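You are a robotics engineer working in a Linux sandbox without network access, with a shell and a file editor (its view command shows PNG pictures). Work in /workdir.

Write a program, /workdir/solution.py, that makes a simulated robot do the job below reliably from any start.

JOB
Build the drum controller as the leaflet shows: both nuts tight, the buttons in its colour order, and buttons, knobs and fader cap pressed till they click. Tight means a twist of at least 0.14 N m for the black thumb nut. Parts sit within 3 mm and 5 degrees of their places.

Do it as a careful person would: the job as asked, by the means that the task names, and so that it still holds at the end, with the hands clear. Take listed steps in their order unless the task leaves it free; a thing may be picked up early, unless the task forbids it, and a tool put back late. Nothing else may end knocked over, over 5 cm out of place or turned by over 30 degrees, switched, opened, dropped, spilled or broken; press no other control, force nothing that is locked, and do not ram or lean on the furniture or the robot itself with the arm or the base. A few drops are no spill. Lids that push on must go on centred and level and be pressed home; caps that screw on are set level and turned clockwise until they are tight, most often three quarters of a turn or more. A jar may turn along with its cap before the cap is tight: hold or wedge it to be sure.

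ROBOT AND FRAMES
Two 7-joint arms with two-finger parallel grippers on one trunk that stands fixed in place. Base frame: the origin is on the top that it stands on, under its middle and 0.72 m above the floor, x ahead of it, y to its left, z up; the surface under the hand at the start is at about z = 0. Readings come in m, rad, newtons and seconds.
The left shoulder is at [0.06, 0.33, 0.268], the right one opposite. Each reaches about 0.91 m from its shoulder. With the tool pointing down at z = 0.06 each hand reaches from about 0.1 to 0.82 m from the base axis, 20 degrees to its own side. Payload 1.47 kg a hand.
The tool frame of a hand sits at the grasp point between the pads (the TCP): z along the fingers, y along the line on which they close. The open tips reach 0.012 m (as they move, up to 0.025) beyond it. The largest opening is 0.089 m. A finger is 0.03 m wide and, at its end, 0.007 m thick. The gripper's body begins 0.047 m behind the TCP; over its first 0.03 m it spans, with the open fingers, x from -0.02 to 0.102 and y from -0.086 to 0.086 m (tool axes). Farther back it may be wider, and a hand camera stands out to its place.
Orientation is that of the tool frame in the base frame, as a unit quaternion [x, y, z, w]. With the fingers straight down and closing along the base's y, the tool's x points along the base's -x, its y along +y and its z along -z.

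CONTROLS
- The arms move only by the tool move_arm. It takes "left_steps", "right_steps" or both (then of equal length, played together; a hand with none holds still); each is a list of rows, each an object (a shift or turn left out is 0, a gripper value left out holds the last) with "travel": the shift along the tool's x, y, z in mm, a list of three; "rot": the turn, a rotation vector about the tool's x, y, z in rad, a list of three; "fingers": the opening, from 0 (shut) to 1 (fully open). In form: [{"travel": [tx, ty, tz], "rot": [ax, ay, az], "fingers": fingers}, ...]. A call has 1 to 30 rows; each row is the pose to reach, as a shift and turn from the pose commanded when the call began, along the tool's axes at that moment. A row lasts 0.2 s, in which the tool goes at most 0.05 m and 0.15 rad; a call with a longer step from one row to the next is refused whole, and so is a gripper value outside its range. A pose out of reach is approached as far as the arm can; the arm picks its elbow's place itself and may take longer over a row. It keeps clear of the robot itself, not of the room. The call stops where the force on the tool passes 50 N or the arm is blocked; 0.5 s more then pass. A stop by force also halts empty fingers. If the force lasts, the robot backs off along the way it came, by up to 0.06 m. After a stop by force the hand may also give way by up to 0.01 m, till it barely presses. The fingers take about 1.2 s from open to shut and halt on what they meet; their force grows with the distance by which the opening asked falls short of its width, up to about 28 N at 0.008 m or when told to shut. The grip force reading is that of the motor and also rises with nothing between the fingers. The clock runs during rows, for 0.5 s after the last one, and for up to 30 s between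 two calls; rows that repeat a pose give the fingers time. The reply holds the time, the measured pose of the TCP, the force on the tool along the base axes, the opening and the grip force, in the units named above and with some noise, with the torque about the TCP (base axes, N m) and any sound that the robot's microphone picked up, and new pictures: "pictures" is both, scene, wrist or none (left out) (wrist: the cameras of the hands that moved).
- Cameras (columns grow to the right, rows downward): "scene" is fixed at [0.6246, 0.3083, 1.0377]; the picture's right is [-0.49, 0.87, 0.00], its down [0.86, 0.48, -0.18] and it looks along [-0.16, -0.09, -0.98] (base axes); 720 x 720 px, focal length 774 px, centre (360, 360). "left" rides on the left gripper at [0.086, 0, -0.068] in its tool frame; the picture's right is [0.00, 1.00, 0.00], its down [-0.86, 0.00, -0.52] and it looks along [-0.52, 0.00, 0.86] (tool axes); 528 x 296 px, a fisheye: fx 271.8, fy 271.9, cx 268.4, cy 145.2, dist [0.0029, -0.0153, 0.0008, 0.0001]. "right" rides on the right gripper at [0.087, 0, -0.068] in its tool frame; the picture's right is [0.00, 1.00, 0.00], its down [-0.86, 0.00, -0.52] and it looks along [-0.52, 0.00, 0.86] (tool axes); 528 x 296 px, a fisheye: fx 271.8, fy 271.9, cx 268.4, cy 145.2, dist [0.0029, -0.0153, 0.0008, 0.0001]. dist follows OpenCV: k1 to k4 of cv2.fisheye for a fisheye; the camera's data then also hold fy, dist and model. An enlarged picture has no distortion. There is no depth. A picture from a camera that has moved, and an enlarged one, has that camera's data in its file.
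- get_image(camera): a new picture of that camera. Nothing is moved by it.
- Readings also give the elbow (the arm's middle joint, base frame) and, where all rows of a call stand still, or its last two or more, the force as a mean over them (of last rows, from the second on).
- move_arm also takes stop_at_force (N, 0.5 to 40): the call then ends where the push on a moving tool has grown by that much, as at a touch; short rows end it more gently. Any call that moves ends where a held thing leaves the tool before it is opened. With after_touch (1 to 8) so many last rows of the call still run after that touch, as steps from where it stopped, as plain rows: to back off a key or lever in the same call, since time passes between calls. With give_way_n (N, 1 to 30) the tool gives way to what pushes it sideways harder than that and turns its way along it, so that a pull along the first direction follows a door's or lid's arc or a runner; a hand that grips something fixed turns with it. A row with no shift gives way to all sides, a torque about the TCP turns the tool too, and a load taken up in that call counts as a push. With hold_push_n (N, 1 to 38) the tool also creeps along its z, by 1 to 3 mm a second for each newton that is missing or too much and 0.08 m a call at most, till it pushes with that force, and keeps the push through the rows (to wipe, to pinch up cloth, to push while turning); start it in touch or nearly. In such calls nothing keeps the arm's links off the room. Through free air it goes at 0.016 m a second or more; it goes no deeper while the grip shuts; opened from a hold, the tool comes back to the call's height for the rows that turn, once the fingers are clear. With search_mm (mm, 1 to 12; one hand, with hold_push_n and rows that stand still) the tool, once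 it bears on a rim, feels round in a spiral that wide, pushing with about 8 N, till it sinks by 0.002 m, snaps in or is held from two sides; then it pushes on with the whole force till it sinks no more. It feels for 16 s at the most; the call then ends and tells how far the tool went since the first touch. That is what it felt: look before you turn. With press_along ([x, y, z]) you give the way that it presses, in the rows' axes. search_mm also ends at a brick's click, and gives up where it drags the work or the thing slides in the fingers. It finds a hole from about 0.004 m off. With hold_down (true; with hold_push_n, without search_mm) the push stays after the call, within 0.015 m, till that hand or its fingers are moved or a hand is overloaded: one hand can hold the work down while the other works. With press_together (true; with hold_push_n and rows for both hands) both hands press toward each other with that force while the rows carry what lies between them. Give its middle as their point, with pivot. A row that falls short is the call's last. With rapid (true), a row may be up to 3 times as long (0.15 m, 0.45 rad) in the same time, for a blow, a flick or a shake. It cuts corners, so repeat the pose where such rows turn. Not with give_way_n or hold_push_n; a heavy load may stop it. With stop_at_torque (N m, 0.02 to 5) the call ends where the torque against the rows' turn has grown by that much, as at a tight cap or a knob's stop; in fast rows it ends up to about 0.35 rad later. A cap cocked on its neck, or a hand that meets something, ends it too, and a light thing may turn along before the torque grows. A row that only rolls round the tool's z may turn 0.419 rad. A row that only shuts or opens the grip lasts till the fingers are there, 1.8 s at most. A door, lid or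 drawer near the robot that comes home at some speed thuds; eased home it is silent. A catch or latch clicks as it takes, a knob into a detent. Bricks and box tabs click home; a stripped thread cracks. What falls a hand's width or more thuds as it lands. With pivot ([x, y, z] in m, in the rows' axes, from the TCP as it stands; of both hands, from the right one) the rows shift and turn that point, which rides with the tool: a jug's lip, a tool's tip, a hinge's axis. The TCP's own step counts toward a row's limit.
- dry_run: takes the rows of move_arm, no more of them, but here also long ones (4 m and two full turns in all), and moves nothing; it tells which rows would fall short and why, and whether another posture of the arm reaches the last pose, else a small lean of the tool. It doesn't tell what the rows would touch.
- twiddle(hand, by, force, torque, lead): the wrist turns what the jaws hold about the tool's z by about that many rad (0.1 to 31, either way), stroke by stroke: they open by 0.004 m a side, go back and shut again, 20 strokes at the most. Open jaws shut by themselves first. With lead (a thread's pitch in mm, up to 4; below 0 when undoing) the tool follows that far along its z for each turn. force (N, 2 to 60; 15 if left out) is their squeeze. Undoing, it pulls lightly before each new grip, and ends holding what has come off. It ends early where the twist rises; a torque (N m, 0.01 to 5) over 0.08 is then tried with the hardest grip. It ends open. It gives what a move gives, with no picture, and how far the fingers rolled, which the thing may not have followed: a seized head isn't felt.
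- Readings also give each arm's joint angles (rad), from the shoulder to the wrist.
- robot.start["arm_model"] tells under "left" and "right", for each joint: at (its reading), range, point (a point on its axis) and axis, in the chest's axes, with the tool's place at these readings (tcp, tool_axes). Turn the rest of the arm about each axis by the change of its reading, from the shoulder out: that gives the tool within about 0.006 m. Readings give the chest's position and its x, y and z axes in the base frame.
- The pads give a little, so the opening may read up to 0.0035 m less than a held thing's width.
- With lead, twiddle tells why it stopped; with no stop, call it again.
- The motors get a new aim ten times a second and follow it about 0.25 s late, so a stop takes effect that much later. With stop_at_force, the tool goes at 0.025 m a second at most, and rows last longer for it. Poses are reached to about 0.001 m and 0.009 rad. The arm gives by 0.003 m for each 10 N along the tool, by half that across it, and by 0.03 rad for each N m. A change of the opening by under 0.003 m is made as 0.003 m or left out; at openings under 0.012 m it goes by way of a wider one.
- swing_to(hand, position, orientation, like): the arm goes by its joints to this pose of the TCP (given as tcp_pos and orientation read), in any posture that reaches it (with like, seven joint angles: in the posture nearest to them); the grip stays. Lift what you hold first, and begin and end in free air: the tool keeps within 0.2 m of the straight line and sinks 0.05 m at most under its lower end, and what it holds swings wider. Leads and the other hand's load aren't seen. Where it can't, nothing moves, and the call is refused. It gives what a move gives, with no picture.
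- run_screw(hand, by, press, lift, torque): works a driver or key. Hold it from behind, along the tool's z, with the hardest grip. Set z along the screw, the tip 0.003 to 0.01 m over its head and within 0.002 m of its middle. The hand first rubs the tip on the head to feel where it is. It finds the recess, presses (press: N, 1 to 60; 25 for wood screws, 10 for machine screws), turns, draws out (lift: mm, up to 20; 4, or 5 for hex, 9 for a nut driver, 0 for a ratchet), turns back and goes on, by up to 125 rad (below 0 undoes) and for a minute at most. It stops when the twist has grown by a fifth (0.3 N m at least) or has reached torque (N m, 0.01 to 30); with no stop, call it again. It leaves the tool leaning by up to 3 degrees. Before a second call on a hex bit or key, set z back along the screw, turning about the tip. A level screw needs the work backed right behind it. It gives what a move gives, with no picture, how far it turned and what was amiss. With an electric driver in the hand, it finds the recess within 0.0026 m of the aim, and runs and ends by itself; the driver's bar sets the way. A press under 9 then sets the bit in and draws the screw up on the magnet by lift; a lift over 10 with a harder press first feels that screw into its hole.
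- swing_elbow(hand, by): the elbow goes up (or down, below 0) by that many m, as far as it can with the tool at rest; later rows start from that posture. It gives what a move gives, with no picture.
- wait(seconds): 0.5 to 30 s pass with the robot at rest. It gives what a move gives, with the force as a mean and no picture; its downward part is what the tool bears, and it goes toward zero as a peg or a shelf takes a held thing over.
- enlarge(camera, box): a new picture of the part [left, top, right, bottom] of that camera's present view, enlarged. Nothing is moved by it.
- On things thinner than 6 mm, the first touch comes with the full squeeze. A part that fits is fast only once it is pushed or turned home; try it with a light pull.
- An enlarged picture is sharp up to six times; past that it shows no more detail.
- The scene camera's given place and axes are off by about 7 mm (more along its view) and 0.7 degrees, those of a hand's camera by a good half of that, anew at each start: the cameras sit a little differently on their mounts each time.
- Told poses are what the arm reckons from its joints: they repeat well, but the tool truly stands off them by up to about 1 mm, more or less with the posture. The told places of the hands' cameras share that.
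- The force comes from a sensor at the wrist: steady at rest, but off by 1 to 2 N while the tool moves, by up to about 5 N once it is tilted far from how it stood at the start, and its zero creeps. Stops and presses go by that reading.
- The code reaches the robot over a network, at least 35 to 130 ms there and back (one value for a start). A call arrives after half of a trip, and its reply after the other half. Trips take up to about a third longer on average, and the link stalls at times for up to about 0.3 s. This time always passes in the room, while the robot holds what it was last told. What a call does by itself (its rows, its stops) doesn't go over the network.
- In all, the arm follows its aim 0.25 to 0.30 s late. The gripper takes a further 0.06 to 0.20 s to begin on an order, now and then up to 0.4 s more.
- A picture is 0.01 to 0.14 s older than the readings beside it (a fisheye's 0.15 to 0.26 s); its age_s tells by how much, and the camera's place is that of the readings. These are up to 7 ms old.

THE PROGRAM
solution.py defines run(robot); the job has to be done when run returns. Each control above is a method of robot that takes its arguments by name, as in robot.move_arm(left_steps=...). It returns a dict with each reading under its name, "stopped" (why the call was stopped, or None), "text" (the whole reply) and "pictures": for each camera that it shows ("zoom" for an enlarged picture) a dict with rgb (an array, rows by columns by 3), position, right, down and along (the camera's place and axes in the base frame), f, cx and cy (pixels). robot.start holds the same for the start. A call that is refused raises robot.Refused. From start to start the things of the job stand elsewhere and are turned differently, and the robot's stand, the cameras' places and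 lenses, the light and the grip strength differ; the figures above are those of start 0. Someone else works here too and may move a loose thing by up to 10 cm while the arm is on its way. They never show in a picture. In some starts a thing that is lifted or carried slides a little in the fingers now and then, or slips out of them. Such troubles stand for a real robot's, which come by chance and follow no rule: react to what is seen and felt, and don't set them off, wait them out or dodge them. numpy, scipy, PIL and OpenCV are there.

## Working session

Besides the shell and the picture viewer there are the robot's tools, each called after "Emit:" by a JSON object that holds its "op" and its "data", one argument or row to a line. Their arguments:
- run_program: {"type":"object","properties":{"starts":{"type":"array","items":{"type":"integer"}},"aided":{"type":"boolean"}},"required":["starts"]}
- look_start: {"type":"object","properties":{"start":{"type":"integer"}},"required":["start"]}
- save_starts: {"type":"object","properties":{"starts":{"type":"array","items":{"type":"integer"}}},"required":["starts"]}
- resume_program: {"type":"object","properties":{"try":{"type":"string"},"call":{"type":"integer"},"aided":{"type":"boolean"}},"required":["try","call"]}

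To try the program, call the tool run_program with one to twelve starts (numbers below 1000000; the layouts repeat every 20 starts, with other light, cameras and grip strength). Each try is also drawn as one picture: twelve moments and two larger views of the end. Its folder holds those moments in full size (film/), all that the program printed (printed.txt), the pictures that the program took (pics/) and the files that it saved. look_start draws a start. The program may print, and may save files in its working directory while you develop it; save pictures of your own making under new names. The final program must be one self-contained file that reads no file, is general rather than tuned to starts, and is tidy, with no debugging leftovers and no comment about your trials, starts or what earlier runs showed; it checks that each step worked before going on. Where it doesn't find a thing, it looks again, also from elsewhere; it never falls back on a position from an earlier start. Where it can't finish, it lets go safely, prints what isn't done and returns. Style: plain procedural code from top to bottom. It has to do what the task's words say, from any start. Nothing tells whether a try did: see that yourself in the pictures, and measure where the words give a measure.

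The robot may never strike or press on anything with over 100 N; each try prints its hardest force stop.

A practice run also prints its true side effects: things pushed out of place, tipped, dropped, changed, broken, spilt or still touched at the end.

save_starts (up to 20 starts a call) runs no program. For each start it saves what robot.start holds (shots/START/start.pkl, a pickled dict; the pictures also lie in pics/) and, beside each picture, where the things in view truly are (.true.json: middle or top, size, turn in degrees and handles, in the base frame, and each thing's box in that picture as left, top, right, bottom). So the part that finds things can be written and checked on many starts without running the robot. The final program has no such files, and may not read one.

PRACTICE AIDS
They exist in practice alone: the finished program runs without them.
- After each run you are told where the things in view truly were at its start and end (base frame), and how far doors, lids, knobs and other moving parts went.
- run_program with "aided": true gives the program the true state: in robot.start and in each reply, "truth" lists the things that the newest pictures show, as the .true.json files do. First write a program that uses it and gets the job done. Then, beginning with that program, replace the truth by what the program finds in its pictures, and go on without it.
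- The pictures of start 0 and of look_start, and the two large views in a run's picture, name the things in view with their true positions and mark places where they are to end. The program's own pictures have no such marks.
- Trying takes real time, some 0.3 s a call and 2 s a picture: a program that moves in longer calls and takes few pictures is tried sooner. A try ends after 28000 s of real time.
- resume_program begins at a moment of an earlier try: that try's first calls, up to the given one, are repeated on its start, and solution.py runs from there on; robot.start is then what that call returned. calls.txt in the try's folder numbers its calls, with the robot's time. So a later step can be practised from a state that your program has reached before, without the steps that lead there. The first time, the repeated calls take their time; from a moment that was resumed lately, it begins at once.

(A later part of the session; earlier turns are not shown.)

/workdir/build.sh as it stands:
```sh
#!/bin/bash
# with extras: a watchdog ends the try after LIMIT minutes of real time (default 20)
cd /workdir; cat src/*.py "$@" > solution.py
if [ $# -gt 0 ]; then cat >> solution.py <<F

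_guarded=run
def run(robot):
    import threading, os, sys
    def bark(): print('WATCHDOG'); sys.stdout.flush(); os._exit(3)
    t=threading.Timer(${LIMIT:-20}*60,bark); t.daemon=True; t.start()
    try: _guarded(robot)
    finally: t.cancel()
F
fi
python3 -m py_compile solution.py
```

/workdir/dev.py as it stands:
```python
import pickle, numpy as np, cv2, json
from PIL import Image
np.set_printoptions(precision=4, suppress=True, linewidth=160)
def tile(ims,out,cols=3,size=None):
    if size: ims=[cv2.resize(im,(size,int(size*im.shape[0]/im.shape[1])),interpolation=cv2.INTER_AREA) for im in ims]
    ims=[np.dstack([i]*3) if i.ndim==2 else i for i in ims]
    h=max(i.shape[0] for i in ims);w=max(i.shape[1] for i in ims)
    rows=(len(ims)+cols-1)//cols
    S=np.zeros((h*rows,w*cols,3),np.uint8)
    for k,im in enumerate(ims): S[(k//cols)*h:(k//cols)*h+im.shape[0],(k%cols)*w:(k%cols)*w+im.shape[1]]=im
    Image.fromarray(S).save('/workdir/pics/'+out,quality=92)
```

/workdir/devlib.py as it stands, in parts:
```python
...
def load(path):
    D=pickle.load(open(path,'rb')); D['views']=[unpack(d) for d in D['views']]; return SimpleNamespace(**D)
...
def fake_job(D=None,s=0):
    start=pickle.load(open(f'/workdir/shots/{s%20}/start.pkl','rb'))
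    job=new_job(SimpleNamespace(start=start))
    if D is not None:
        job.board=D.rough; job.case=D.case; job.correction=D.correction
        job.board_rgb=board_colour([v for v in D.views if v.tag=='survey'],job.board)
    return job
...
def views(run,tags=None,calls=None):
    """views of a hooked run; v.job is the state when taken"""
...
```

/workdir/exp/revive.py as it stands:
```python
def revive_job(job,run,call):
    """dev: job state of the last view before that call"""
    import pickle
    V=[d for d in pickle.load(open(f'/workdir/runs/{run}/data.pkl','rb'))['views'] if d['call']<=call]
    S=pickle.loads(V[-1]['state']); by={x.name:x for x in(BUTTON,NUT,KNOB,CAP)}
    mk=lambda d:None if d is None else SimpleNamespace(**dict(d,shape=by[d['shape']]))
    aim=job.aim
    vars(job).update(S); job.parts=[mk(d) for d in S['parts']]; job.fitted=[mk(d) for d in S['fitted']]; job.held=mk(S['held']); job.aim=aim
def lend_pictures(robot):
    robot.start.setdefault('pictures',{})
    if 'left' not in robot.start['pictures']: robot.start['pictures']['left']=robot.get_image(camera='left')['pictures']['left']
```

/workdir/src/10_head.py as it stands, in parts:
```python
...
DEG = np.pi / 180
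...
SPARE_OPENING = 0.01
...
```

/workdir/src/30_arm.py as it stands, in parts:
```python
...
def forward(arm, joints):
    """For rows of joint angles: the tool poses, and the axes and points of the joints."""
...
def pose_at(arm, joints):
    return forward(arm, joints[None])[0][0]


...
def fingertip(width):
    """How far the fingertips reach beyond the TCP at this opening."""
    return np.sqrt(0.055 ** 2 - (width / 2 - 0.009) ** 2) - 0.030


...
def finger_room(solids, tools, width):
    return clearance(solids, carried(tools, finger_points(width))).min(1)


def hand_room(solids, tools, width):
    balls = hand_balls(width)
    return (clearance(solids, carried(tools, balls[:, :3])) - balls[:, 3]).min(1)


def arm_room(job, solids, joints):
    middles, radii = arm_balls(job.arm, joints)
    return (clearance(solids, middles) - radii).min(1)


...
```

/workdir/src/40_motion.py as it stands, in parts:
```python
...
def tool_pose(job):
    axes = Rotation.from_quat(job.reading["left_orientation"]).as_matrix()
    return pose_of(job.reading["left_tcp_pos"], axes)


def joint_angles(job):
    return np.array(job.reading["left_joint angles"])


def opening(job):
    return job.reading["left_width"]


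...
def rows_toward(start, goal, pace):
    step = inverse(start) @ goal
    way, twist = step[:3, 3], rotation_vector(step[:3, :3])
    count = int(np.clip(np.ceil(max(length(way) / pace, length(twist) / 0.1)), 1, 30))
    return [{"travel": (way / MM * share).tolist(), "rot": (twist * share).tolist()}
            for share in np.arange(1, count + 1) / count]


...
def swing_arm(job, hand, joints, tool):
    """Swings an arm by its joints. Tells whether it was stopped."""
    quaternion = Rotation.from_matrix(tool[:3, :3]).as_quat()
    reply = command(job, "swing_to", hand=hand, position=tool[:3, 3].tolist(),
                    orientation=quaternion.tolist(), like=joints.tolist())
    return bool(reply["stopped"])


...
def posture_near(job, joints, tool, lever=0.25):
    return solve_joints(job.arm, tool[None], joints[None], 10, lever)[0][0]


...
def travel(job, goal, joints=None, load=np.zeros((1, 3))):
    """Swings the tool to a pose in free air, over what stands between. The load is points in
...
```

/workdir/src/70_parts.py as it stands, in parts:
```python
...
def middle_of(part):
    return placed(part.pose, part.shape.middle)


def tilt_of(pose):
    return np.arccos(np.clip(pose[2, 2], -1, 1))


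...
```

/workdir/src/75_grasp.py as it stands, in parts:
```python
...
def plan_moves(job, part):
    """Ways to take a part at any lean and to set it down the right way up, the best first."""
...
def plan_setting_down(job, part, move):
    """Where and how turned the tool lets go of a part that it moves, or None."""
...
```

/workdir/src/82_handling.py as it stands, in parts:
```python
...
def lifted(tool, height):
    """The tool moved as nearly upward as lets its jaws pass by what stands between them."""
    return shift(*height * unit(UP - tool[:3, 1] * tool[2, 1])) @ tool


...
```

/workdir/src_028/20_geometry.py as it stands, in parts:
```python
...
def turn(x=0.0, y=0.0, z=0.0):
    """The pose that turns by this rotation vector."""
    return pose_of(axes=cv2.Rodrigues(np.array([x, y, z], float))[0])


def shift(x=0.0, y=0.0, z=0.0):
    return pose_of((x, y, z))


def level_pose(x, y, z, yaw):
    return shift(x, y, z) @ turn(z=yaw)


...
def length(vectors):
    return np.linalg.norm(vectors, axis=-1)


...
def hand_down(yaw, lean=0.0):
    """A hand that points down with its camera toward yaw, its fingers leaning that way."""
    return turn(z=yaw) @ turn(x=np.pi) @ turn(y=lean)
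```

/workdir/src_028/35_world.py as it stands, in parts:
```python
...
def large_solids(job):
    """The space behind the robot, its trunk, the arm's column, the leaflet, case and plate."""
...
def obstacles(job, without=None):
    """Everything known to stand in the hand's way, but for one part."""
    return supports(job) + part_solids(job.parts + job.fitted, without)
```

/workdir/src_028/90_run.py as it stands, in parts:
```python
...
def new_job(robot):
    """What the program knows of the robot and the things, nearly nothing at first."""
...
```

```bash
cd /workdir && cat devlib.py; cat exp/revive.py; sed -n 244,257p runs/029_start104/calls.txt | cut -c1-400
```

```text
import glob,time
from dev import *
for f in sorted(glob.glob('/workdir/src/*.py')): exec(compile(open(f).read(),f,'exec'))
def unpack(d):
    v=SimpleNamespace(**d); v.rgb=d['rgb'].astype(np.float32); v.hidden=np.unpackbits(d['hidden'])[:v.rgb.shape[0]*v.rgb.shape[1]].reshape(v.rgb.shape[:2])>0
    return v
def load(path):
    D=pickle.load(open(path,'rb')); D['views']=[unpack(d) for d in D['views']]; return SimpleNamespace(**D)
def ruled(v,pose,half,res,tick=0.005,gain=1.0):
    """picture on plane z=0 of pose with mm grid"""
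    g=grid_on(pose,half,res)[::-1]
    im=np.clip(np.nan_to_num(sample(v.rgb,project(v,g)))*gain,0,255).astype(np.uint8).copy()
    h,w=im.shape[:2]; ov=im.copy()
    for k in range(-int(half[0]/tick),int(half[0]/tick)+1):
        u=int(round(w//2+k*tick/res)); cv2.line(ov,(u,0),(u,h),(0,255,255) if k else (255,0,255),1); cv2.putText(im,'%g'%(k*tick*1e3),(u+2,10),0,0.35,(255,255,0))
    for k in range(-int(half[1]/tick),int(half[1]/tick)+1):
        u=int(round(h//2-k*tick/res)); cv2.line(ov,(0,u),(w,u),(0,255,255) if k else (255,0,255),1); cv2.putText(im,'%g'%(k*tick*1e3),(2,u-2),0,0.35,(255,255,0))
    return cv2.addWeighted(im,0.7,ov,0.3,0)
def facing(v,p):
    """vertical plane through p facing the camera"""
    d=unit((v.pose[:3,3]-p)*[1,1,0]); return pose_of(p,np.stack([np.cross(UP,d),UP,d],1))
COL={'red':(255,0,0),'yellow':(230,200,0),'white':(255,255,255),'blue':(0,80,255),'green':(0,200,0),'orange':(255,130,0),'black':(255,0,255),'board':(20,50,60),'wood':(80,60,30),'floor':(90,90,90)}
def paint(M):
    im=np.zeros(M['red'].shape+(3,),np.uint8)
    for k in M: im[M[k]]=COL[k]
    return im
def true_board(T):
    pl=[t for t in T if t['name']=='face plate'][0]
    return level_pose(*pl['centre'][:2],0.009,pl['yaw']*DEG)@shift(0.218,-0.023)
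def fake_job(D=None,s=0):
    start=pickle.load(open(f'/workdir/shots/{s%20}/start.pkl','rb'))
    job=new_job(SimpleNamespace(start=start))
    if D is not None:
        job.board=D.rough; job.case=D.case; job.correction=D.correction
        job.board_rgb=board_colour([v for v in D.views if v.tag=='survey'],job.board)
    return job
def datasets():
    for f in sorted(glob.glob('/workdir/runs/012_*/data.pkl')):
        s=int(f.split('start')[1].split('/')[0]); D=load(f); yield s,D,fake_job(D,s)
def truth_job(s):
    T=json.load(open(glob.glob(f'/workdir/shots/{s}/pics/*scene*.true.json')[0]))['things']
    job=fake_job(None,s); pl=[t for t in T if t['name']=='face plate'][0]
    job.board=level_pose(*pl['centre'][:2],0.009,pl['yaw']*DEG)@shift(0.217,-0.025)
    c=T[0]; job.case=level_pose(*c['centre'][:2],CASE_TOP,c['yaw']*DEG); job.plate=job.case@shift(z=0.003)
    L=[t for t in T if t['name']=='leaflet'][0]; job.leaflet=leaflet_solid(level_pose(*L['centre'][:2],0,L['yaw']*DEG)@shift(y=-0.1),-0.24,0.24)
    known={}
    for x in pickle.load(open('/workdir/exp/inst.pkl','rb')):
        if x[0]%20==s: known[tuple(x[1]['centre'])]=x[3]
    for t in T:
        if t.get('size',[1])[0]>0.05: continue
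        col=t['name'].split()[0].replace('fader','black'); sh=[x for x in SHAPES[col] if x.name in t['name']][0]
        if t['tilt']<3: pose=level_pose(*t['centre'][:2],round(t['foot_top_z'][0]/0.009)*0.009,t['yaw']*DEG)
        else:
            if tuple(t['centre']) in known: R=pose_of(axes=known[tuple(t['centre'])][:3,:3])
            else:
                b=placed(inverse(job.board),t['centre']); out=job.board[:3,0] if b[0]>0.35 else -job.board[:3,1]
                R=max([turn(z=t['yaw']*DEG)@turn(x=k*t['tilt']*DEG) for k in(-1,1)],key=lambda R:R[:3,2]@out)
            pose=shift(*t['centre'])@R@shift(*-sh.middle); pose=shift(z=-placed(pose,sh.corners)[:,2].min())@pose
        job.parts.append(SimpleNamespace(colour=col,shape=sh,pose=pose,score=1,moved=False,exact=True))
    return job,T
def revive(S,s=0):
    job=fake_job(None,s); by={x.name:x for x in(BUTTON,NUT,KNOB,CAP)}
    mk=lambda d:None if d is None else SimpleNamespace(**dict(d,shape=by[d['shape']]))
    job.sought_in_vain=[]; job.laid=S['plate'] is not None and S['plate'][2,3]>0.04; vars(job).update(S); job.parts=[mk(d) for d in S['parts']]; job.fitted=[mk(d) for d in S['fitted']]; job.held=mk(S['held']); return job
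def views(run,tags=None,calls=None):
    """views of a hooked run; v.job is the state when taken"""
    f=glob.glob(f'/workdir/runs/{run}/data.pkl')
    for f in sorted(f):
        s=int(f.split('start')[1].split('/')[0].split('_')[0])
        for d in pickle.load(open(f,'rb'))['views']:
            if (tags and d['tag'] not in tags) or (calls and d['call'] not in calls): continue
            v=SimpleNamespace(**d); v.rgb=cv2.imdecode(d['jpg'],1).astype(np.float32); v.hidden=cv2.imdecode(d['hid'],0)>0; v.run=f.split('/')[-2]
            v.job=revive(pickle.loads(d['state']),s); v.job.reading=dict(v.job.reading,left_tcp_pos=v.tool[:3,3],left_orientation=Rotation.from_matrix(v.tool[:3,:3]).as_quat(),left_width=v.width)
            yield v
def drawn(v,pts,centre,half,size=500,gain=1.0):
    """crop of view around 3D centre (half in m) with 3D points marked"""
    h=half*pixels_per_metre(v,centre); c=project(v,centre); k=size/2/h
    im=cv2.warpAffine(np.clip(v.rgb*gain,0,255).astype(np.uint8),np.array([[k,0,size/2-k*c[0]],[0,k,size/2-k*c[1]]]),(size,size),flags=cv2.INTER_CUBIC)
    for P,col in zip(pts,[(0,255,0),(255,0,255),(255,255,0)]):
        for u in project(v,P): cv2.circle(im,tuple(int(x) for x in np.clip((u-c)*k+size/2,-1e4,1e4).round()),1,col,-1)
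    return im
def part_pts(v,shape,pose): return np.vstack([silhouette(shape,v,pose)[0],placed(pose,at_height(shape.top[0],shape.height))])
def pic_views(run,lo=0,hi=10**9,correction=np.eye(4)):
    """views from the pictures of any run (open fingers assumed)"""
    D=f'/workdir/runs/{run}/pics/'; s=int(run.split('start')[1].split('_')[0]); job=fake_job(None,s); out=[]
    for f in sorted(glob.glob(D+'*_zoom.png'),key=lambda f:int(f.split('/')[-1].split('_')[0])):
        n=int(f.split('/')[-1].split('_')[0])
        if not lo<=n<=hi: continue
        J=json.load(open(f[:-3]+'json')); J['rgb']=np.array(Image.open(f).convert('RGB')); v=view_of(J,correction); v.call=n
        v.tool=v.told@inverse(job.mount); v.hidden=finger_mask(v,v.tool,0.0888); out.append(v)
    return out

def revive_job(job,run,call):
    """dev: job state of the last view before that call"""
    import pickle
    V=[d for d in pickle.load(open(f'/workdir/runs/{run}/data.pkl','rb'))['views'] if d['call']<=call]
    S=pickle.loads(V[-1]['state']); by={x.name:x for x in(BUTTON,NUT,KNOB,CAP)}
    mk=lambda d:None if d is None else SimpleNamespace(**dict(d,shape=by[d['shape']]))
    aim=job.aim
    vars(job).update(S); job.parts=[mk(d) for d in S['parts']]; job.fitted=[mk(d) for d in S['fitted']]; job.held=mk(S['held']); job.aim=aim
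def lend_pictures(robot):
    robot.start.setdefault('pictures',{})
    if 'left' not in robot.start['pictures']: robot.start['pictures']['left']=robot.get_image(camera='left')['pictures']['left']
244 522.6 s move_arm
245 525.5 s move_arm
246 527.3 s swing_to
247 528.7 s swing_to
248 529.9 s swing_to
249 531.0 s swing_to
250 532.0 s swing_to
251 533.8 s wait
252 534.9 s move_arm
253 536.7 s move_arm
254 538.8 s swing_to
255 540.4 s wait
256 540.5 s enlarge
257 543.4 s move_arm
```

```bash
cd /workdir && cat > exp/d29a.py <<'E'
from devlib import *
np.set_printoptions(precision=3,suppress=True,linewidth=200)
for run,call,xy in (('029_start104',261,(0.168,0.352)),('029_start98',595,(0.18,0.189))):
    v=list(views(run,calls=[call]))[-1]; job=v.job
    part=min(job.parts,key=lambda p:length(middle_of(p)[:2]-xy))
    print(run,part.shape.name,middle_of(part),job.arm.point[0],job.arm.limits.T)
    for m in plan_moves(job,part)[:8]:
        pl=plan_setting_down(job,part,m)
        above=lifted(m.tool,0.035); q=posture_near(job,m.joints,above)
        S=obstacles(job); w=m.width+SPARE_OPENING; T=forward(job.arm,q[None])[0]
        print('cost %.1f'%m.cost,'place',None if pl is None else round(pl.cost,1),'lean %.0f'%(180-tilt_of(m.tool)/DEG),'z',m.tool[:3,2],'x',m.tool[:3,0],'q',m.joints,'\n     above',q,'err',length((pose_at(job.arm,q)-above)[:3,3])*1e3,'room',1e3*np.r_[finger_room(S,T,w),hand_room(S,T,w),arm_room(job,S,q[None])])
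E
timeout 600 python3 -c "exec(open('exp/d29a.py').read())"; ls runs/029_start104 runs/029_start104/film
```

```text
029_start104 thumb nut [0.168 0.352 0.016] [0.06  0.33  0.268] [[-3.054 -2.025 -3.054 -0.052 -3.054 -1.658 -3.054]
 [ 3.054  2.059  3.054  3.159  3.054  3.107  3.054]]
cost 1.7 place 1.2 lean 40 z [-0.434 -0.474 -0.766] x [ 0.518  0.565 -0.643] q [-0.556 -0.122 -0.005  2.89   0.196  1.062  0.111] 
     above [-0.558 -0.325 -0.005  2.906  0.179  1.245  0.149] err 2.0014830212433604e-13 room [25.334 47.53  26.31 ]
cost 1.7 place 1.2 lean 35 z [-0.388 -0.423 -0.819] x [ 0.553  0.604 -0.574] q [-0.529 -0.24  -0.012  2.963  0.191  1.018  0.139] 
     above [-0.533 -0.455 -0.009  2.973  0.171  1.22   0.181] err 2.9634845277824205e-13 room [25.552 37.971  8.513]
cost 1.8 place 1.2 lean 35 z [-0.509  0.265 -0.819] x [ 0.727 -0.378 -0.574] q [ 0.156 -0.248  0.013  2.97  -0.205  1.016 -0.151] 
     above [ 0.16  -0.465  0.01   2.98  -0.184  1.22  -0.196] err 1.7772239894833365e-13 room [25.552 37.106  6.731]
cost 1.9 place 1.2 lean 40 z [-0.297 -0.57  -0.766] x [ 0.354  0.679 -0.643] q [-0.702 -0.162 -0.011  2.933  0.276  1.049  0.156] 
     above [-0.706 -0.377 -0.01   2.949  0.249  1.241  0.213] err 2.8441001681421825e-13 room [25.334 36.858 14.679]
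cost 2.0 place 1.2 lean 35 z [-0.484 -0.308 -0.819] x [ 0.691  0.44  -0.574] q [-0.394 -0.211 -0.005  2.935  0.112  1.025  0.081] 
     above [-0.395 -0.419 -0.004  2.945  0.101  1.221  0.104] err 2.9110293291727307e-13 room [25.552 42.069 15.425]
cost 2.1 place 1.2 lean 35 z [-0.56   0.124 -0.819] x [ 0.8   -0.177 -0.574] q [ 0.021 -0.216  0.006  2.94  -0.127  1.024 -0.092] 
     above [ 0.023 -0.425  0.005  2.95  -0.115  1.221 -0.119] err 2.2548736224414668e-13 room [25.552 33.904 14.308]
cost 2.1 place 1.3 lean 40 z [-0.139 -0.628 -0.766] x [ 0.166  0.748 -0.643] q [-0.846 -0.218 -0.021  2.991  0.352  1.035  0.201] 
     above [-0.855 -0.451 -0.019  3.007  0.313  1.24   0.28 ] err 1.594436429147036e-13 room [25.334 25.586 -0.161]
cost 2.2 place 1.2 lean 35 z [-0.547 -0.172 -0.819] x [ 0.781  0.246 -0.574] q [-0.257 -0.198  0.001  2.922  0.033  1.029  0.023] 
     above [-0.257 -0.402  0.001  2.932  0.03   1.222  0.029] err 4.3088240465227813e-13 room [25.552 35.516 18.787]
029_start98 knob [0.18  0.189 0.01 ] [0.06  0.33  0.268] [[-3.054 -2.025 -3.054 -0.052 -3.054 -1.658 -3.054]
 [ 3.054  2.059  3.054  3.159  3.054  3.107  3.054]]
cost 10.9 place 2.0 lean 52 z [ 0.767  0.162 -0.621] x [ 0.642 -0.201  0.74 ] q [ 1.703 -0.051  0.144  3.033 -0.983  0.976  2.631] 
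     above [ 1.719 -0.299  0.16   3.053 -0.829  1.091  2.402] err 1.2412670766236365e-13 room [24.642 28.549 -9.253]
cost 11.4 place 0.6 lean 52 z [ 0.767  0.162 -0.621] x [ 0.642 -0.201  0.74 ] q [ 1.703 -0.051  0.144  3.033 -0.983  0.976  2.631] 
     above [ 1.719 -0.299  0.16   3.053 -0.829  1.091  2.402] err 1.2412670766236365e-13 room [24.642 28.549 -9.253]
cost 12.1 place 0.5 lean 52 z [ 0.767  0.162 -0.621] x [ 0.642 -0.201  0.74 ] q [ 1.703 -0.051  0.144  3.033 -0.983  0.976  2.631] 
     above [ 1.719 -0.299  0.16   3.053 -0.829  1.091  2.402] err 1.2412670766236365e-13 room [24.642 28.549 -9.253]
cost 12.8 place 2.0 lean 52 z [ 0.767  0.162 -0.621] x [ 0.642 -0.201  0.74 ] q [ 1.703 -0.051  0.144  3.033 -0.983  0.976  2.631] 
     above [ 1.719 -0.299  0.16   3.053 -0.829  1.091  2.402] err 1.2412670766236365e-13 room [24.642 28.549 -9.253]
cost 16.8 place 0.3 lean 25 z [-0.423 -0.004 -0.906] x [ 0.906  0.008 -0.423] q [ 0.618 -0.205 -0.022  2.916  0.328  0.824  0.335] 
     above [ 0.614 -0.392 -0.011  2.931  0.291  0.987  0.405] err 1.1443916996305594e-13 room [22.326 63.481 18.92 ]
cost 16.8 place 0.4 lean 30 z [-0.5   -0.004 -0.866] x [ 0.866  0.008 -0.5  ] q [ 0.568 -0.114 -0.014  2.846  0.347  0.895  0.278] 
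     above [ 0.568 -0.293 -0.009  2.866  0.314  1.043  0.344] err 1.4152622167509189e-13 room [22.125 56.285 36.74 ]
cost 16.8 place 0.3 lean 20 z [-0.342 -0.003 -0.94 ] x [ 0.94   0.008 -0.342] q [ 0.673 -0.297 -0.031  2.986  0.295  0.755  0.408] 
     above [ 0.665 -0.494 -0.013  2.996  0.257  0.934  0.479] err 1.442222014787673e-13 room [22.57  63.938  2.597]
cost 17.3 place 0.4 lean 35 z [-0.574 -0.005 -0.819] x [ 0.819  0.007 -0.574] q [ 0.519 -0.024 -0.003  2.775  0.357  0.966  0.234] 
     above [ 0.522 -0.195 -0.     2.8    0.331  1.103  0.294] err 1.038518545263806e-13 room [21.966 45.291 55.41 ]
runs/029_start104:
calls.txt
data.pkl
film
film.png
log.txt
pics
printed.txt
solution.py

runs/029_start104/film:
00_0s.png
01_21s.png
02_44s.png
03_69s.png
04_106s.png
05_135s.png
06_181s.png
07_228s.png
08_283s.png
09_351s.png
10_543s.png
11_653s.png
```

```bash
cd /workdir && grep -c REFUSED runs/029_*/log.txt; grep -n "TROUBLE" runs/029_*/log.txt | grep -v "start104\|start98" | cut -c1-220; sed -n '/fit_small_part ======== orange knob \[-60/,$p' runs/029_start98/log.txt | head -40 | cut -c1-200
```

```text
runs/029_start101/log.txt:0
runs/029_start103/log.txt:5
runs/029_start104/log.txt:40
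runs/029_start105/log.txt:1
runs/029_start106/log.txt:2
runs/029_start107/log.txt:2
runs/029_start92/log.txt:1
runs/029_start93/log.txt:0
runs/029_start94/log.txt:0
runs/029_start95/log.txt:0
runs/029_start96/log.txt:0
runs/029_start98/log.txt:0
runs/029_start105/log.txt:54: 239  357.0    !! TROUBLE in stand_in_reach : the thing slipped in the fingers
runs/029_start105/log.txt:299: 735 1414.3     !! TROUBLE in set_down : the arm was stopped on its way (stopped (left hand): the held thing left the tool; the commanded pose is now the measured one)
runs/029_start92/log.txt:319: 721 1444.9   !! TROUBLE in check_result : the black thumb nut does not show at its place
runs/029_start92/log.txt:326: 731 1455.4   !! TROUBLE in check_result : the black thumb nut does not show at its place
runs/029_start92/log.txt:333: 741 1466.0   !! TROUBLE in check_result : the black thumb nut does not show at its place
runs/029_start92/log.txt:340: 751 1476.6   !! TROUBLE in check_result : the black thumb nut does not show at its place
runs/029_start92/log.txt:347: 761 1487.2   !! TROUBLE in check_result : the black thumb nut does not show at its place
runs/029_start92/log.txt:354: 771 1497.8   !! TROUBLE in check_result : the black thumb nut does not show at its place
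runs/029_start92/log.txt:361: 781 1508.5   !! TROUBLE in check_result : the black thumb nut does not show at its place
runs/029_start92/log.txt:368: 791 1518.9   !! TROUBLE in check_result : the black thumb nut does not show at its place
runs/029_start96/log.txt:151: 413  941.4    !! TROUBLE in take_hold : the button is no longer where it was
 554 1139.4  fit_small_part ======== orange knob [-60.  48.] real 1367
 554 1139.4   take_hold orange knob [549. 298.   9.] t0 s0.87  lean 0 w20 cost 0.9 drop 0.0 right 0
 558 1145.2    score in take_hold 0.71
 560 1149.0   take_hold -> w 19.5
 561 1149.0   look_in_hand -> w19.5 f28 [-0.03 -0.32 -0.04] [-0.   -1.19 -0.  ] 
 562 1150.8   set_in 
 566 1157.2    look_in_hand -> w19.5 f28 [-0.23 -0.11  0.24] [-0.    0.82  0.  ] 
 567 1157.2    fit_plate -> 1.00 [0.38 0.92 0.  ] [ 0.    0.   -0.19]
 570 1160.3    * move_arm {'stop_at_force': 3} tcp [546.4  55.8  88.9] F [-0.4, 0.2, -0.3] w 0.0195   stopped in row 5 (left hand): touch
 571 1162.0    * move_arm {'hold_push_n': 6} tcp [546.1  56.1  80.4] F [-0.5, 0.5, 5.8] w 0.0195   
 572 1165.8    * move_arm {'hold_push_n': 1} tcp [545.6  56.5  80.4] F [4.3, -2.0, -0.7] w 0.0195   
 572 1167.6   set_in -> foot off [ 0.61 -0.7   2.89]
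 574 1170.6   press_home 
 577 1173.0    * move_arm {'hold_push_n': 6} tcp [545.3  56.6  92.3] F [-2.4, 1.8, 6.7] w 0.0   
 578 1174.9    * move_arm {'hold_push_n': 20} tcp [545.1  56.7  92. ] F [-4.0, 2.7, 20.4] w 0.0   
 579 1176.7    * move_arm {'hold_push_n': 30} tcp [544.8  57.1  91.1] F [-1.8, 1.8, 28.7] w 0.0  snap 
 580 1178.5    * move_arm {'hold_push_n': 1} tcp [540.8  59.4  91.3] F [1.6, -0.5, 2.2] w 0.0   
 581 1181.9  fit_small_part ======== orange knob [-18.  48.] real 1421
 581 1181.9   stand_in_reach 
 581 1181.9    take_hold orange knob [180. 189.  10.] t86 s0.77  lean 52 w20 cost 11.4 drop 0.0 right 72
 582 1185.2     !! TROUBLE in take_hold : no clear way leads to a pose
 582 1185.2  recover 
 585 1190.7   look_at_work 
 588 1194.6    fit_plate -> 0.76 [0.11 0.13 0.43] [0.   0.   0.01]
 588 1194.6  fit_small_part ======== orange knob [-18.  48.] real 1433
 588 1194.6   stand_in_reach 
 588 1194.6    take_hold orange knob [180. 189.  10.] t86 s0.77  lean 52 w20 cost 11.4 drop 0.0 right 72
 589 1197.5     !! TROUBLE in take_hold : no clear way leads to a pose
 589 1197.5  recover 
 592 1203.0   look_at_work 
 595 1205.8    fit_plate -> 0.79 [0.04 0.08 0.44] [0. 0. 0.]
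 595 1205.8  fit_small_part ======== orange knob [-18.  48.] real 1443
 595 1205.8   stand_in_reach 
 595 1205.8    take_hold orange knob [180. 189.  10.] t86 s0.77  lean 52 w20 cost 11.4 drop 0.0 right 72
 596 1209.0     !! TROUBLE in take_hold : no clear way leads to a pose
 596 1209.0  recover 
 599 1214.4   look_at_work 
 602 1217.2    fit_plate -> 0.76 [-0.01 -0.06  0.39] [ 0.  0. -0.]
 602 1217.2  fit_small_part ======== orange knob [-18.  48.] real 1454
 602 1217.2   stand_in_reach 
```

```bash
cd /workdir && cat > exp/p30.py <<'E'

def run(robot):
    np.set_printoptions(precision=3,suppress=True,linewidth=200)
    lend_pictures(robot)
    job=new_job(robot); revive_job(job,'029_start104',244)
    part=min(job.parts,key=lambda p:length(middle_of(p)[:2]-(0.168,0.352)))
    home,hq=tool_pose(job),joint_angles(job)
    col=large_solids(job)[2:5]
    for m in plan_moves(job,part)[:8]:
      for h in (0.06,0.045,0.035):
        above=lifted(m.tool,h); q=posture_near(job,m.joints,above)
        hi=shift(0.08,0,0.05)@above
        try: travel(job,hi,posture_near(job,q,hi))
        except Trouble as e: print('pre',e); continue
        T=above[None]; w=opening(job)
        r=robot.dry_run(left_steps=rows_toward(job.aim,above,0.02))
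        try: swing_arm(job,'left',q,above); res='ok'
        except Trouble as e: res='REFUSED'
        print(res,h,q,'col',(1e3*np.r_[finger_room(col,T,w),hand_room(col,T,w),arm_room(job,col,q[None])]).round(),r['text'][:150])
E
LIMIT=10 ./build.sh exp/revive.py exp/p30.py
```

```text
(no output)
```

Emit:
{"op": "resume_program", "data": {
  "try": "029_start104",
  "call": 245
}}

```text
start 104: the program ran to its end; ended at 574 s after 73 calls; force stops 0; side effects: none; picture: runs/030_start104/film.png
truly, at the start (base frame, m): controller case middle [0.447, 0.228, 0.035], turned -179.0 degrees; face plate middle [0.709, 0.234, 0.038], turned -179.0 degrees; black thumb nut middle [0.168, 0.351, 0.016], turned 179.0 degrees; black thumb nut middle [0.245, 0.387, 0.016], turned 121.0 degrees; red drum button middle [0.63, 0.35, 0.024], turned 0.0 degrees; red drum button middle [0.599, 0.424, 0.014], turned 3.0 degrees; yellow drum button middle [0.321, 0.357, 0.024], turned 97.0 degrees; white drum button middle [0.518, 0.339, 0.024], turned -143.0 degrees; blue drum button middle [0.313, 0.419, 0.014], turned -143.0 degrees; green drum button middle [0.403, 0.431, 0.014], turned 142.0 degrees; green drum button middle [0.676, 0.432, 0.014], turned -170.0 degrees; white drum button middle [0.237, 0.242, 0.024], turned 5.0 degrees; orange encoder knob middle [0.214, 0.329, 0.018], turned -87.0 degrees; orange encoder knob middle [0.174, 0.19, 0.018], turned 66.0 degrees; fader cap middle [0.318, 0.123, 0.017], turned 43.0 degrees; leaflet middle [0.544, -0.064, 0.133], turned -177.0 degrees
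truly, at the end (base frame, m): controller case middle [0.447, 0.228, 0.035], turned -179.0 degrees; face plate middle [0.447, 0.228, 0.06], turned -179.0 degrees; black thumb nut middle [0.168, 0.351, 0.016], turned 179.0 degrees; black thumb nut middle [0.547, 0.182, 0.055], turned 134.0 degrees; red drum button middle [0.629, 0.35, 0.024], turned 0.0 degrees; red drum button middle [0.599, 0.424, 0.014], turned 3.0 degrees; yellow drum button middle [0.321, 0.357, 0.024], turned 97.0 degrees; white drum button middle [0.518, 0.339, 0.024], turned -143.0 degrees; blue drum button middle [0.313, 0.419, 0.014], turned -143.0 degrees; green drum button middle [0.403, 0.431, 0.014], turned 142.0 degrees; green drum button middle [0.676, 0.432, 0.014], turned -170.0 degrees; white drum button middle [0.237, 0.242, 0.024], turned 5.0 degrees; orange encoder knob middle [0.214, 0.329, 0.018], turned -87.0 degrees; orange encoder knob middle [0.174, 0.19, 0.018], turned 66.0 degrees; fader cap middle [0.318, 0.123, 0.017], turned 43.0 degrees; blue work board middle [0.491, 0.254, 0.012], turned -179.0 degrees
0.196] col [27. 37.  7.] left hand would fall short: row 5 (row 5: the arm would meet the robot's body; short by 0.006 m and 0.0 rad; no clear posture reaches the last pose fr
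REFUSED 0.06 [-0.709 -0.475 -0.017  2.927  0.232  1.358  0.241] col [27. 31. 20.] every row is in reach
REFUSED 0.045 [-0.708 -0.418 -0.013  2.942  0.241  1.289  0.225] col [27. 33. 16.] left hand would fall short: row 5 (row 5: the arm would meet the robot's body; short by 0.005 m and 0.0 rad; no clear posture reaches the last pose fr
REFUSED 0.035 [-0.706 -0.377 -0.01   2.949  0.249  1.241  0.213] col [27. 37. 15.] left hand would fall short: row 5 (row 5: the arm would meet the robot's body; short by 0.005 m and 0.0 rad; no clear posture reaches the last pose fr
ok 0.06 [-0.397 -0.511 -0.006  2.918  0.095  1.34   0.115] col [31. 42. 23.] every row is in reach
REFUSED 0.045 [-0.396 -0.458 -0.004  2.935  0.098  1.27   0.109] col [31. 42. 18.] every row is in reach
REFUSED 0.035 [-0.395 -0.419 -0.004  2.945  0.101  1.221  0.104] col [31. 42. 15.] every row is in reach
REFUSED 0.06 [ 0.025 -0.517  0.007  2.922 -0.107  1.34  -0.132] col [30. 41. 22.] every row is in reach
REFUSED 0.045 [ 0.024 -0.464  0.006  2.94  -0.111  1.27  -0.124] col [30. 41. 17.] left hand would fall short: row 5 (row 5: the arm would meet the robot's body; short by 0.004 m and 0.0 rad; no clear posture reaches the last pose fr
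REFUSED 0.035 [ 0.023 -0.425  0.005  2.95  -0.115  1.221 -0.119] col [30. 41. 14.] left hand would fall short: row 5 (row 5: the arm would meet the robot's body; short by 0.004 m and 0.0 rad; no clear posture reaches the last pose fr
REFUSED 0.06 [-0.86  -0.556 -0.028  2.983  0.289  1.363  0.318] col [29. 19.  7.] every row is in reach
REFUSED 0.045 [-0.858 -0.496 -0.022  2.999  0.302  1.29   0.296] col [29. 21.  2.] left hand would fall short: row 5 (row 5: the arm would meet the robot's body; short by 0.005 m and 0.0 rad; no clear posture reaches the last pose fr
REFUSED 0.035 [-0.855 -0.451 -0.019  3.007  0.313  1.24   0.28 ] col [29. 26. -0.] left hand would fall short: row 5 (row 5: the arm would meet the robot's body; short by 0.005 m and 0.0 rad; no clear posture reaches the last pose fr
ok 0.06 [-0.258 -0.493  0.     2.905  0.028  1.34   0.032] col [36. 46. 26.] every row is in reach
ok 0.045 [-0.258 -0.441  0.001  2.922  0.029  1.27   0.031] col [36. 46. 21.] every row is in reach
ok 0.035 [-0.257 -0.402  0.001  2.932  0.03   1.222  0.029] col [36. 46. 19.] every row is in reach
```

```bash
cd /workdir && cat runs/030_start104/printed.txt | head -9 | cut -c1-220; cat > exp/d29b.py <<'E'
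from devlib import *
np.set_printoptions(precision=3,suppress=True,linewidth=200)
job=fake_job(None,0); col=large_solids(job)[1:5]
R=[]
for f in sorted(glob.glob('runs/0*/data.pkl')):
    if int(f[5:8])<15: continue
    try: V=pickle.load(open(f,'rb'))['views']
    except Exception: continue
    for d in V:
        if 'tool' not in d: continue
        T=d['tool'][None]
        if length(T[0,:2,3]-job.arm.point[0,:2])<0.135 or length(T[0,:2,3])<0.16:
            R.append((f[5:-9],d['call'],d['tag'],T[0,:3,3],T[0,:3,2],d['width'],[round(1e3*finger_room([c],T,d['width'])[0]) for c in col],round(1e3*hand_room(col,T,d['width'])[0])))
for r in sorted(R,key=lambda r:min(r[6]))[:24]: print(*r)
E
timeout 900 python3 -c "exec(open('exp/d29b.py').read())"
```

```text
ok 0.06 [-0.56  -0.418 -0.009  2.884  0.167  1.36   0.168] col [28. 43. 31.] every row is in reach
REFUSED 0.045 [-0.559 -0.364 -0.006  2.898  0.174  1.292  0.157] col [28. 45. 28.] left hand would fall short: row 5 (row 5: the arm would meet the robot's body; short by 0.005 m and 0.0 rad; no clear posture reaches the
REFUSED 0.035 [-0.558 -0.325 -0.005  2.906  0.179  1.245  0.149] col [28. 48. 26.] left hand would fall short: row 5 (row 5: the arm would meet the robot's body; short by 0.005 m and 0.0 rad; no clear posture reaches the
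REFUSED 0.06 [-0.536 -0.549 -0.013  2.945  0.159  1.341  0.2  ] col [27. 36. 17.] every row is in reach
REFUSED 0.045 [-0.534 -0.495 -0.011  2.963  0.166  1.269  0.189] col [27. 37. 11.] left hand would fall short: row 5 (row 5: the arm would meet the robot's body; short by 0.006 m and 0.0 rad; no clear posture reaches the
REFUSED 0.035 [-0.533 -0.455 -0.009  2.973  0.171  1.22   0.181] col [27. 38.  9.] left hand would fall short: row 5 (row 5: the arm would meet the robot's body; short by 0.006 m and 0.0 rad; no clear posture reaches the
REFUSED 0.06 [ 0.164 -0.56   0.015  2.952 -0.171  1.341 -0.217] col [27. 34. 15.] left hand would fall short: row 5 (row 5: the arm would meet the robot's body; short by 0.004 m and 0.0 rad; no clear posture reaches the 
REFUSED 0.045 [ 0.162 -0.505  0.012  2.97  -0.178  1.27  -0.205] col [27. 35. 10.] left hand would fall short: row 5 (row 5: the arm would meet the robot's body; short by 0.006 m and 0.0 rad; no clear posture reaches the
REFUSED 0.035 [ 0.16  -0.465  0.01   2.98  -0.184  1.22  -0.196] col [27. 37.  7.] left hand would fall short: row 5 (row 5: the arm would meet the robot's body; short by 0.006 m and 0.0 rad; no clear posture reaches the
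024_start68 184 look_closely [0.113 0.427 0.085] [ 0.099 -0.568 -0.817] 0.0887 [335, 54, 17, 49] 32
019_start51 565 look_closely [0.098 0.428 0.089] [ 0.101 -0.563 -0.82 ] 0.0887 [333, 59, 18, 47] 29
019_start51 161 look_closely [0.1   0.428 0.09 ] [ 0.101 -0.563 -0.82 ] 0.0887 [334, 59, 19, 46] 30
019_start51 282 look_closely [0.098 0.428 0.09 ] [ 0.097 -0.566 -0.819] 0.0887 [334, 60, 19, 46] 30
018_start48 198 look_closely [0.1   0.431 0.086] [ 0.097 -0.567 -0.818] 0.0889 [336, 57, 21, 51] 33
019_start51 410 look_closely [0.135 0.43  0.09 ] [ 0.099 -0.562 -0.822] 0.0887 [342, 62, 25, 47] 38
018_start42 174 look_closely [0.093 0.45  0.086] [ 0.287 -0.494 -0.82 ] 0.0889 [342, 59, 26, 51] 39
029_start103 163 look_closely [0.123 0.259 0.093] [-0.287  0.498 -0.818] 0.0888 [153, 65, 26, 48] 25
024_start64 249 look_closely [0.152 0.313 0.093] [-0.538  0.198 -0.819] 0.0889 [222, 66, 27, 48] 24
018_start48 189 look_closely [0.143 0.434 0.092] [ 0.103 -0.564 -0.819] 0.0889 [348, 67, 32, 50] 42
018_start48 185 look_closely [0.181 0.373 0.086] [-0.538  0.198 -0.819] 0.0889 [287, 64, 33, 56] 47
024_start64 235 look_closely [0.155 0.326 0.092] [-0.574 -0.001 -0.819] 0.0889 [236, 69, 34, 53] 27
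024_start64 263 look_closely [0.15 0.3  0.09] [-0.538  0.194 -0.821] 0.0889 [209, 68, 34, 54] 26
024_start68 188 look_closely [0.165 0.399 0.088] [-0.576 -0.001 -0.817] 0.0887 [306, 67, 35, 58] 48
029_start103 167 look_closely [0.111 0.249 0.091] [-0.288  0.499 -0.817] 0.0888 [140, 68, 35, 54] 28
029_start103 149 look_closely [0.133 0.267 0.092] [-0.44   0.366 -0.82 ] 0.0888 [167, 70, 37, 55] 28
018_start48 203 look_closely [0.143 0.418 0.086] [-0.538 -0.197 -0.819] 0.0889 [320, 67, 38, 61] 47
029_start106 230 take_hold [0.181 0.331 0.077] [-0.571 -0.04  -0.82 ] 0.032 [273, 54, 43, 79] 52
018_start46 239 pick_up [0.181 0.33  0.077] [-0.572  0.005 -0.82 ] 0.0325 [273, 55, 44, 80] 52
029_start96 671 take_hold [0.166 0.41  0.068] [ 0.054 -0.642 -0.765] 0.0389 [336, 47, 44, 79] 48
027_start76 577 take_hold [0.166 0.41  0.069] [ 0.06  -0.638 -0.768] 0.0388 [336, 48, 45, 79] 48
018_start41 448 pick_up [0.185 0.329 0.082] [-0.567 -0.059 -0.822] 0.0387 [271, 61, 46, 77] 55
019_start42 210 take_hold [0.148 0.236 0.075] [ 0.067  0.567 -0.821] 0.0242 [180, 53, 46, 75] 42
027_start82 271 take_hold [0.15  0.237 0.074] [ 0.055  0.569 -0.82 ] 0.0241 [182, 53, 46, 76] 43
```

```bash
cd /workdir && grep -h "take_hold black thumb\|pick_up black thumb" runs/*_start44/log.txt runs/*_start64/log.txt | cut -c1-150; cat > exp/p31.py <<'E'

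def run(robot):
    import re,pickle
    np.set_printoptions(precision=3,suppress=True,linewidth=200)
    lend_pictures(robot)
    job=new_job(robot); revive_job(job,'029_start104',244)
    col=large_solids(job)[1:5]; c=job.arm.point[0]; out=[]
    for bearing in (10,-50,50):
      for lean,side in ((40,0),(40,35),(30,0),(50,0)):
        def tool(r,z): return level_pose(*c[:2],z,bearing*DEG)@shift(x=r)@turn(z=side*DEG)@hand_down(0)@turn(y=lean*DEG*SG)@shift(z=-fingertip(opening(job)))
        SG=1
        if tool(0.2,0.1)[:2,2]@(tool(0.2,0.1)[:2,3]-c[:2])>0: SG=-1
        flip=np.eye(4) if tool(0.2,0.1)[2,0]<0 else turn(z=np.pi)
        try: travel(job,tool(0.2,0.1)@flip)
        except Trouble as e: print('pre',bearing,lean,side,e); continue
        for z in (0.012,0.03,0.05,0.07,0.09):
            lo,hi=0.06,0.18
            for _ in range(6):
                r=(lo+hi)/2; mid=tool(0.2,z)@flip
                rows=rows_toward(job.aim,mid,0.04)+rows_toward(job.aim,tool(r,z)@flip,1)
                t=robot.dry_run(left_steps=rows)['text']
                if 'every row' in t: hi=r
                else: lo=r; why=t
            T=(tool(hi,z)@flip)[None]; w=opening(job); q=posture_near(job,joint_angles(job),T[0])
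            print(bearing,lean,side,z,'r %.3f'%hi,[round(1e3*finger_room([s],T,w)[0]) for s in col],round(1e3*hand_room(col,T,w)[0]),round(1e3*arm_room(job,col,q[None])[0]),'q4 %.2f'%q[3],re.findall(r': ([^;:]*);',why)[:1])
E
LIMIT=15 ./build.sh exp/revive.py exp/p31.py
```

```text
(no output)
```

Emit:
{"op": "resume_program", "data": {
  "try": "029_start104",
  "call": 245
}}

```text
start 104: the program ran to its end; ended at 598 s after 375 calls; force stops 0; side effects: none; picture: runs/031_start104/film.png
truly, at the start (base frame, m): controller case middle [0.447, 0.228, 0.035], turned -179.0 degrees; face plate middle [0.709, 0.234, 0.038], turned -179.0 degrees; black thumb nut middle [0.168, 0.351, 0.016], turned 179.0 degrees; black thumb nut middle [0.245, 0.387, 0.016], turned 121.0 degrees; red drum button middle [0.63, 0.35, 0.024], turned 0.0 degrees; red drum button middle [0.599, 0.424, 0.014], turned 3.0 degrees; yellow drum button middle [0.321, 0.357, 0.024], turned 97.0 degrees; white drum button middle [0.518, 0.339, 0.024], turned -143.0 degrees; blue drum button middle [0.313, 0.419, 0.014], turned -143.0 degrees; green drum button middle [0.403, 0.431, 0.014], turned 142.0 degrees; green drum button middle [0.676, 0.432, 0.014], turned -170.0 degrees; white drum button middle [0.237, 0.242, 0.024], turned 5.0 degrees; orange encoder knob middle [0.214, 0.329, 0.018], turned -87.0 degrees; orange encoder knob middle [0.174, 0.19, 0.018], turned 66.0 degrees; fader cap middle [0.318, 0.123, 0.017], turned 43.0 degrees; leaflet middle [0.544, -0.064, 0.133], turned -177.0 degrees
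truly, at the end (base frame, m): controller case middle [0.447, 0.228, 0.035], turned -179.0 degrees; face plate middle [0.447, 0.228, 0.06], turned -179.0 degrees; black thumb nut middle [0.168, 0.351, 0.016], turned 179.0 degrees; black thumb nut middle [0.547, 0.182, 0.055], turned 134.0 degrees; red drum button middle [0.629, 0.35, 0.024], turned 0.0 degrees; red drum button middle [0.599, 0.424, 0.014], turned 3.0 degrees; yellow drum button middle [0.321, 0.357, 0.024], turned 97.0 degrees; white drum button middle [0.518, 0.339, 0.024], turned -143.0 degrees; blue drum button middle [0.313, 0.419, 0.014], turned -143.0 degrees; green drum button middle [0.403, 0.431, 0.014], turned 142.0 degrees; green drum button middle [0.676, 0.432, 0.014], turned -170.0 degrees; white drum button middle [0.237, 0.242, 0.024], turned 5.0 degrees; orange encoder knob middle [0.214, 0.329, 0.018], turned -87.0 degrees; orange encoder knob middle [0.174, 0.19, 0.018], turned 66.0 degrees; fader cap middle [0.318, 0.123, 0.017], turned 43.0 degrees; creased tea towel middle [0.807, -0.549, 0.16], its own corners [[1.02, -0.384, 0.16], [0.601, -0.425, 0.16], [0.606, -0.698, 0.162], [1.025, -0.657, 0.16]], 100% lying open
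7, 27, 57] 26 3 q4 3.02 ["the arm would meet the robot's body"]
-50 30 0 0.09 r 0.077 [182, 68, 14, 33] 13 7 q4 3.02 ["the arm would meet the robot's body"]
-50 50 0 0.012 r 0.075 [179, 4, 15, 115] 45 66 q4 2.82 ["the arm would meet the robot's body"]
-50 50 0 0.03 r 0.086 [175, 24, 26, 101] 63 70 q4 2.78 ["the arm would meet the robot's body"]
-50 50 0 0.05 r 0.086 [175, 37, 26, 83] 62 66 q4 2.78 ["the arm would meet the robot's body"]
-50 50 0 0.07 r 0.086 [175, 50, 26, 67] 61 64 q4 2.77 ["the arm would meet the robot's body"]
-50 50 0 0.09 r 0.075 [179, 62, 15, 44] 47 54 q4 2.80 ["the arm would meet the robot's body"]
50 40 0 0.012 r 0.077 [314, 3, 15, 110] 44 20 q4 2.96 ["the arm would meet the robot's body"]
50 40 0 0.03 r 0.088 [325, 24, 26, 97] 46 27 q4 2.92 ["the arm would meet the robot's body"]
50 40 0 0.05 r 0.088 [325, 39, 26, 78] 44 26 q4 2.91 ["the arm would meet the robot's body"]
50 40 0 0.07 r 0.088 [325, 54, 26, 61] 44 29 q4 2.89 ["the arm would meet the robot's body"]
50 40 0 0.09 r 0.081 [318, 67, 19, 41] 37 28 q4 2.90 ["the arm would meet the robot's body"]
50 40 35 0.012 r 0.082 [324, -1, 9, 109] 33 15 q4 2.98 ["the arm would meet the robot's body"]
50 40 35 0.03 r 0.094 [334, 19, 20, 93] 42 21 q4 2.94 ["the arm would meet the robot's body"]
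50 40 35 0.05 r 0.096 [336, 35, 22, 75] 42 22 q4 2.92 ["the arm would meet the robot's body"]
50 40 35 0.07 r 0.096 [336, 50, 22, 57] 41 25 q4 2.91 ["the arm would meet the robot's body"]
50 40 35 0.09 r 0.090 [331, 65, 16, 37] 34 26 q4 2.90 ["the arm would meet the robot's body"]
50 30 0 0.012 r 0.081 [316, 5, 18, 108] 28 -13 q4 3.06 ["the arm would meet the robot's body"]
50 30 0 0.03 r 0.090 [325, 22, 27, 93] 27 -13 q4 3.06 ["the arm would meet the robot's body"]
50 30 0 0.05 r 0.090 [325, 39, 27, 74] 26 -7 q4 3.04 ["the arm would meet the robot's body"]
50 30 0 0.07 r 0.090 [325, 57, 27, 57] 26 3 q4 3.02 ["the arm would meet the robot's body"]
50 30 0 0.09 r 0.082 [318, 70, 19, 36] 18 11 q4 3.01 ["the arm would meet the robot's body"]
50 50 0 0.012 r 0.075 [314, 4, 15, 115] 45 66 q4 2.82 ["the arm would meet the robot's body"]
50 50 0 0.03 r 0.086 [325, 24, 26, 101] 63 70 q4 2.78 ["the arm would meet the robot's body"]
50 50 0 0.05 r 0.086 [325, 37, 26, 83] 62 66 q4 2.78 ["the arm would meet the robot's body"]
50 50 0 0.07 r 0.086 [325, 50, 26, 67] 61 64 q4 2.77 ["the arm would meet the robot's body"]
50 50 0 0.09 r 0.079 [318, 64, 19, 47] 51 57 q4 2.79 ["the arm would meet the robot's body"]
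```

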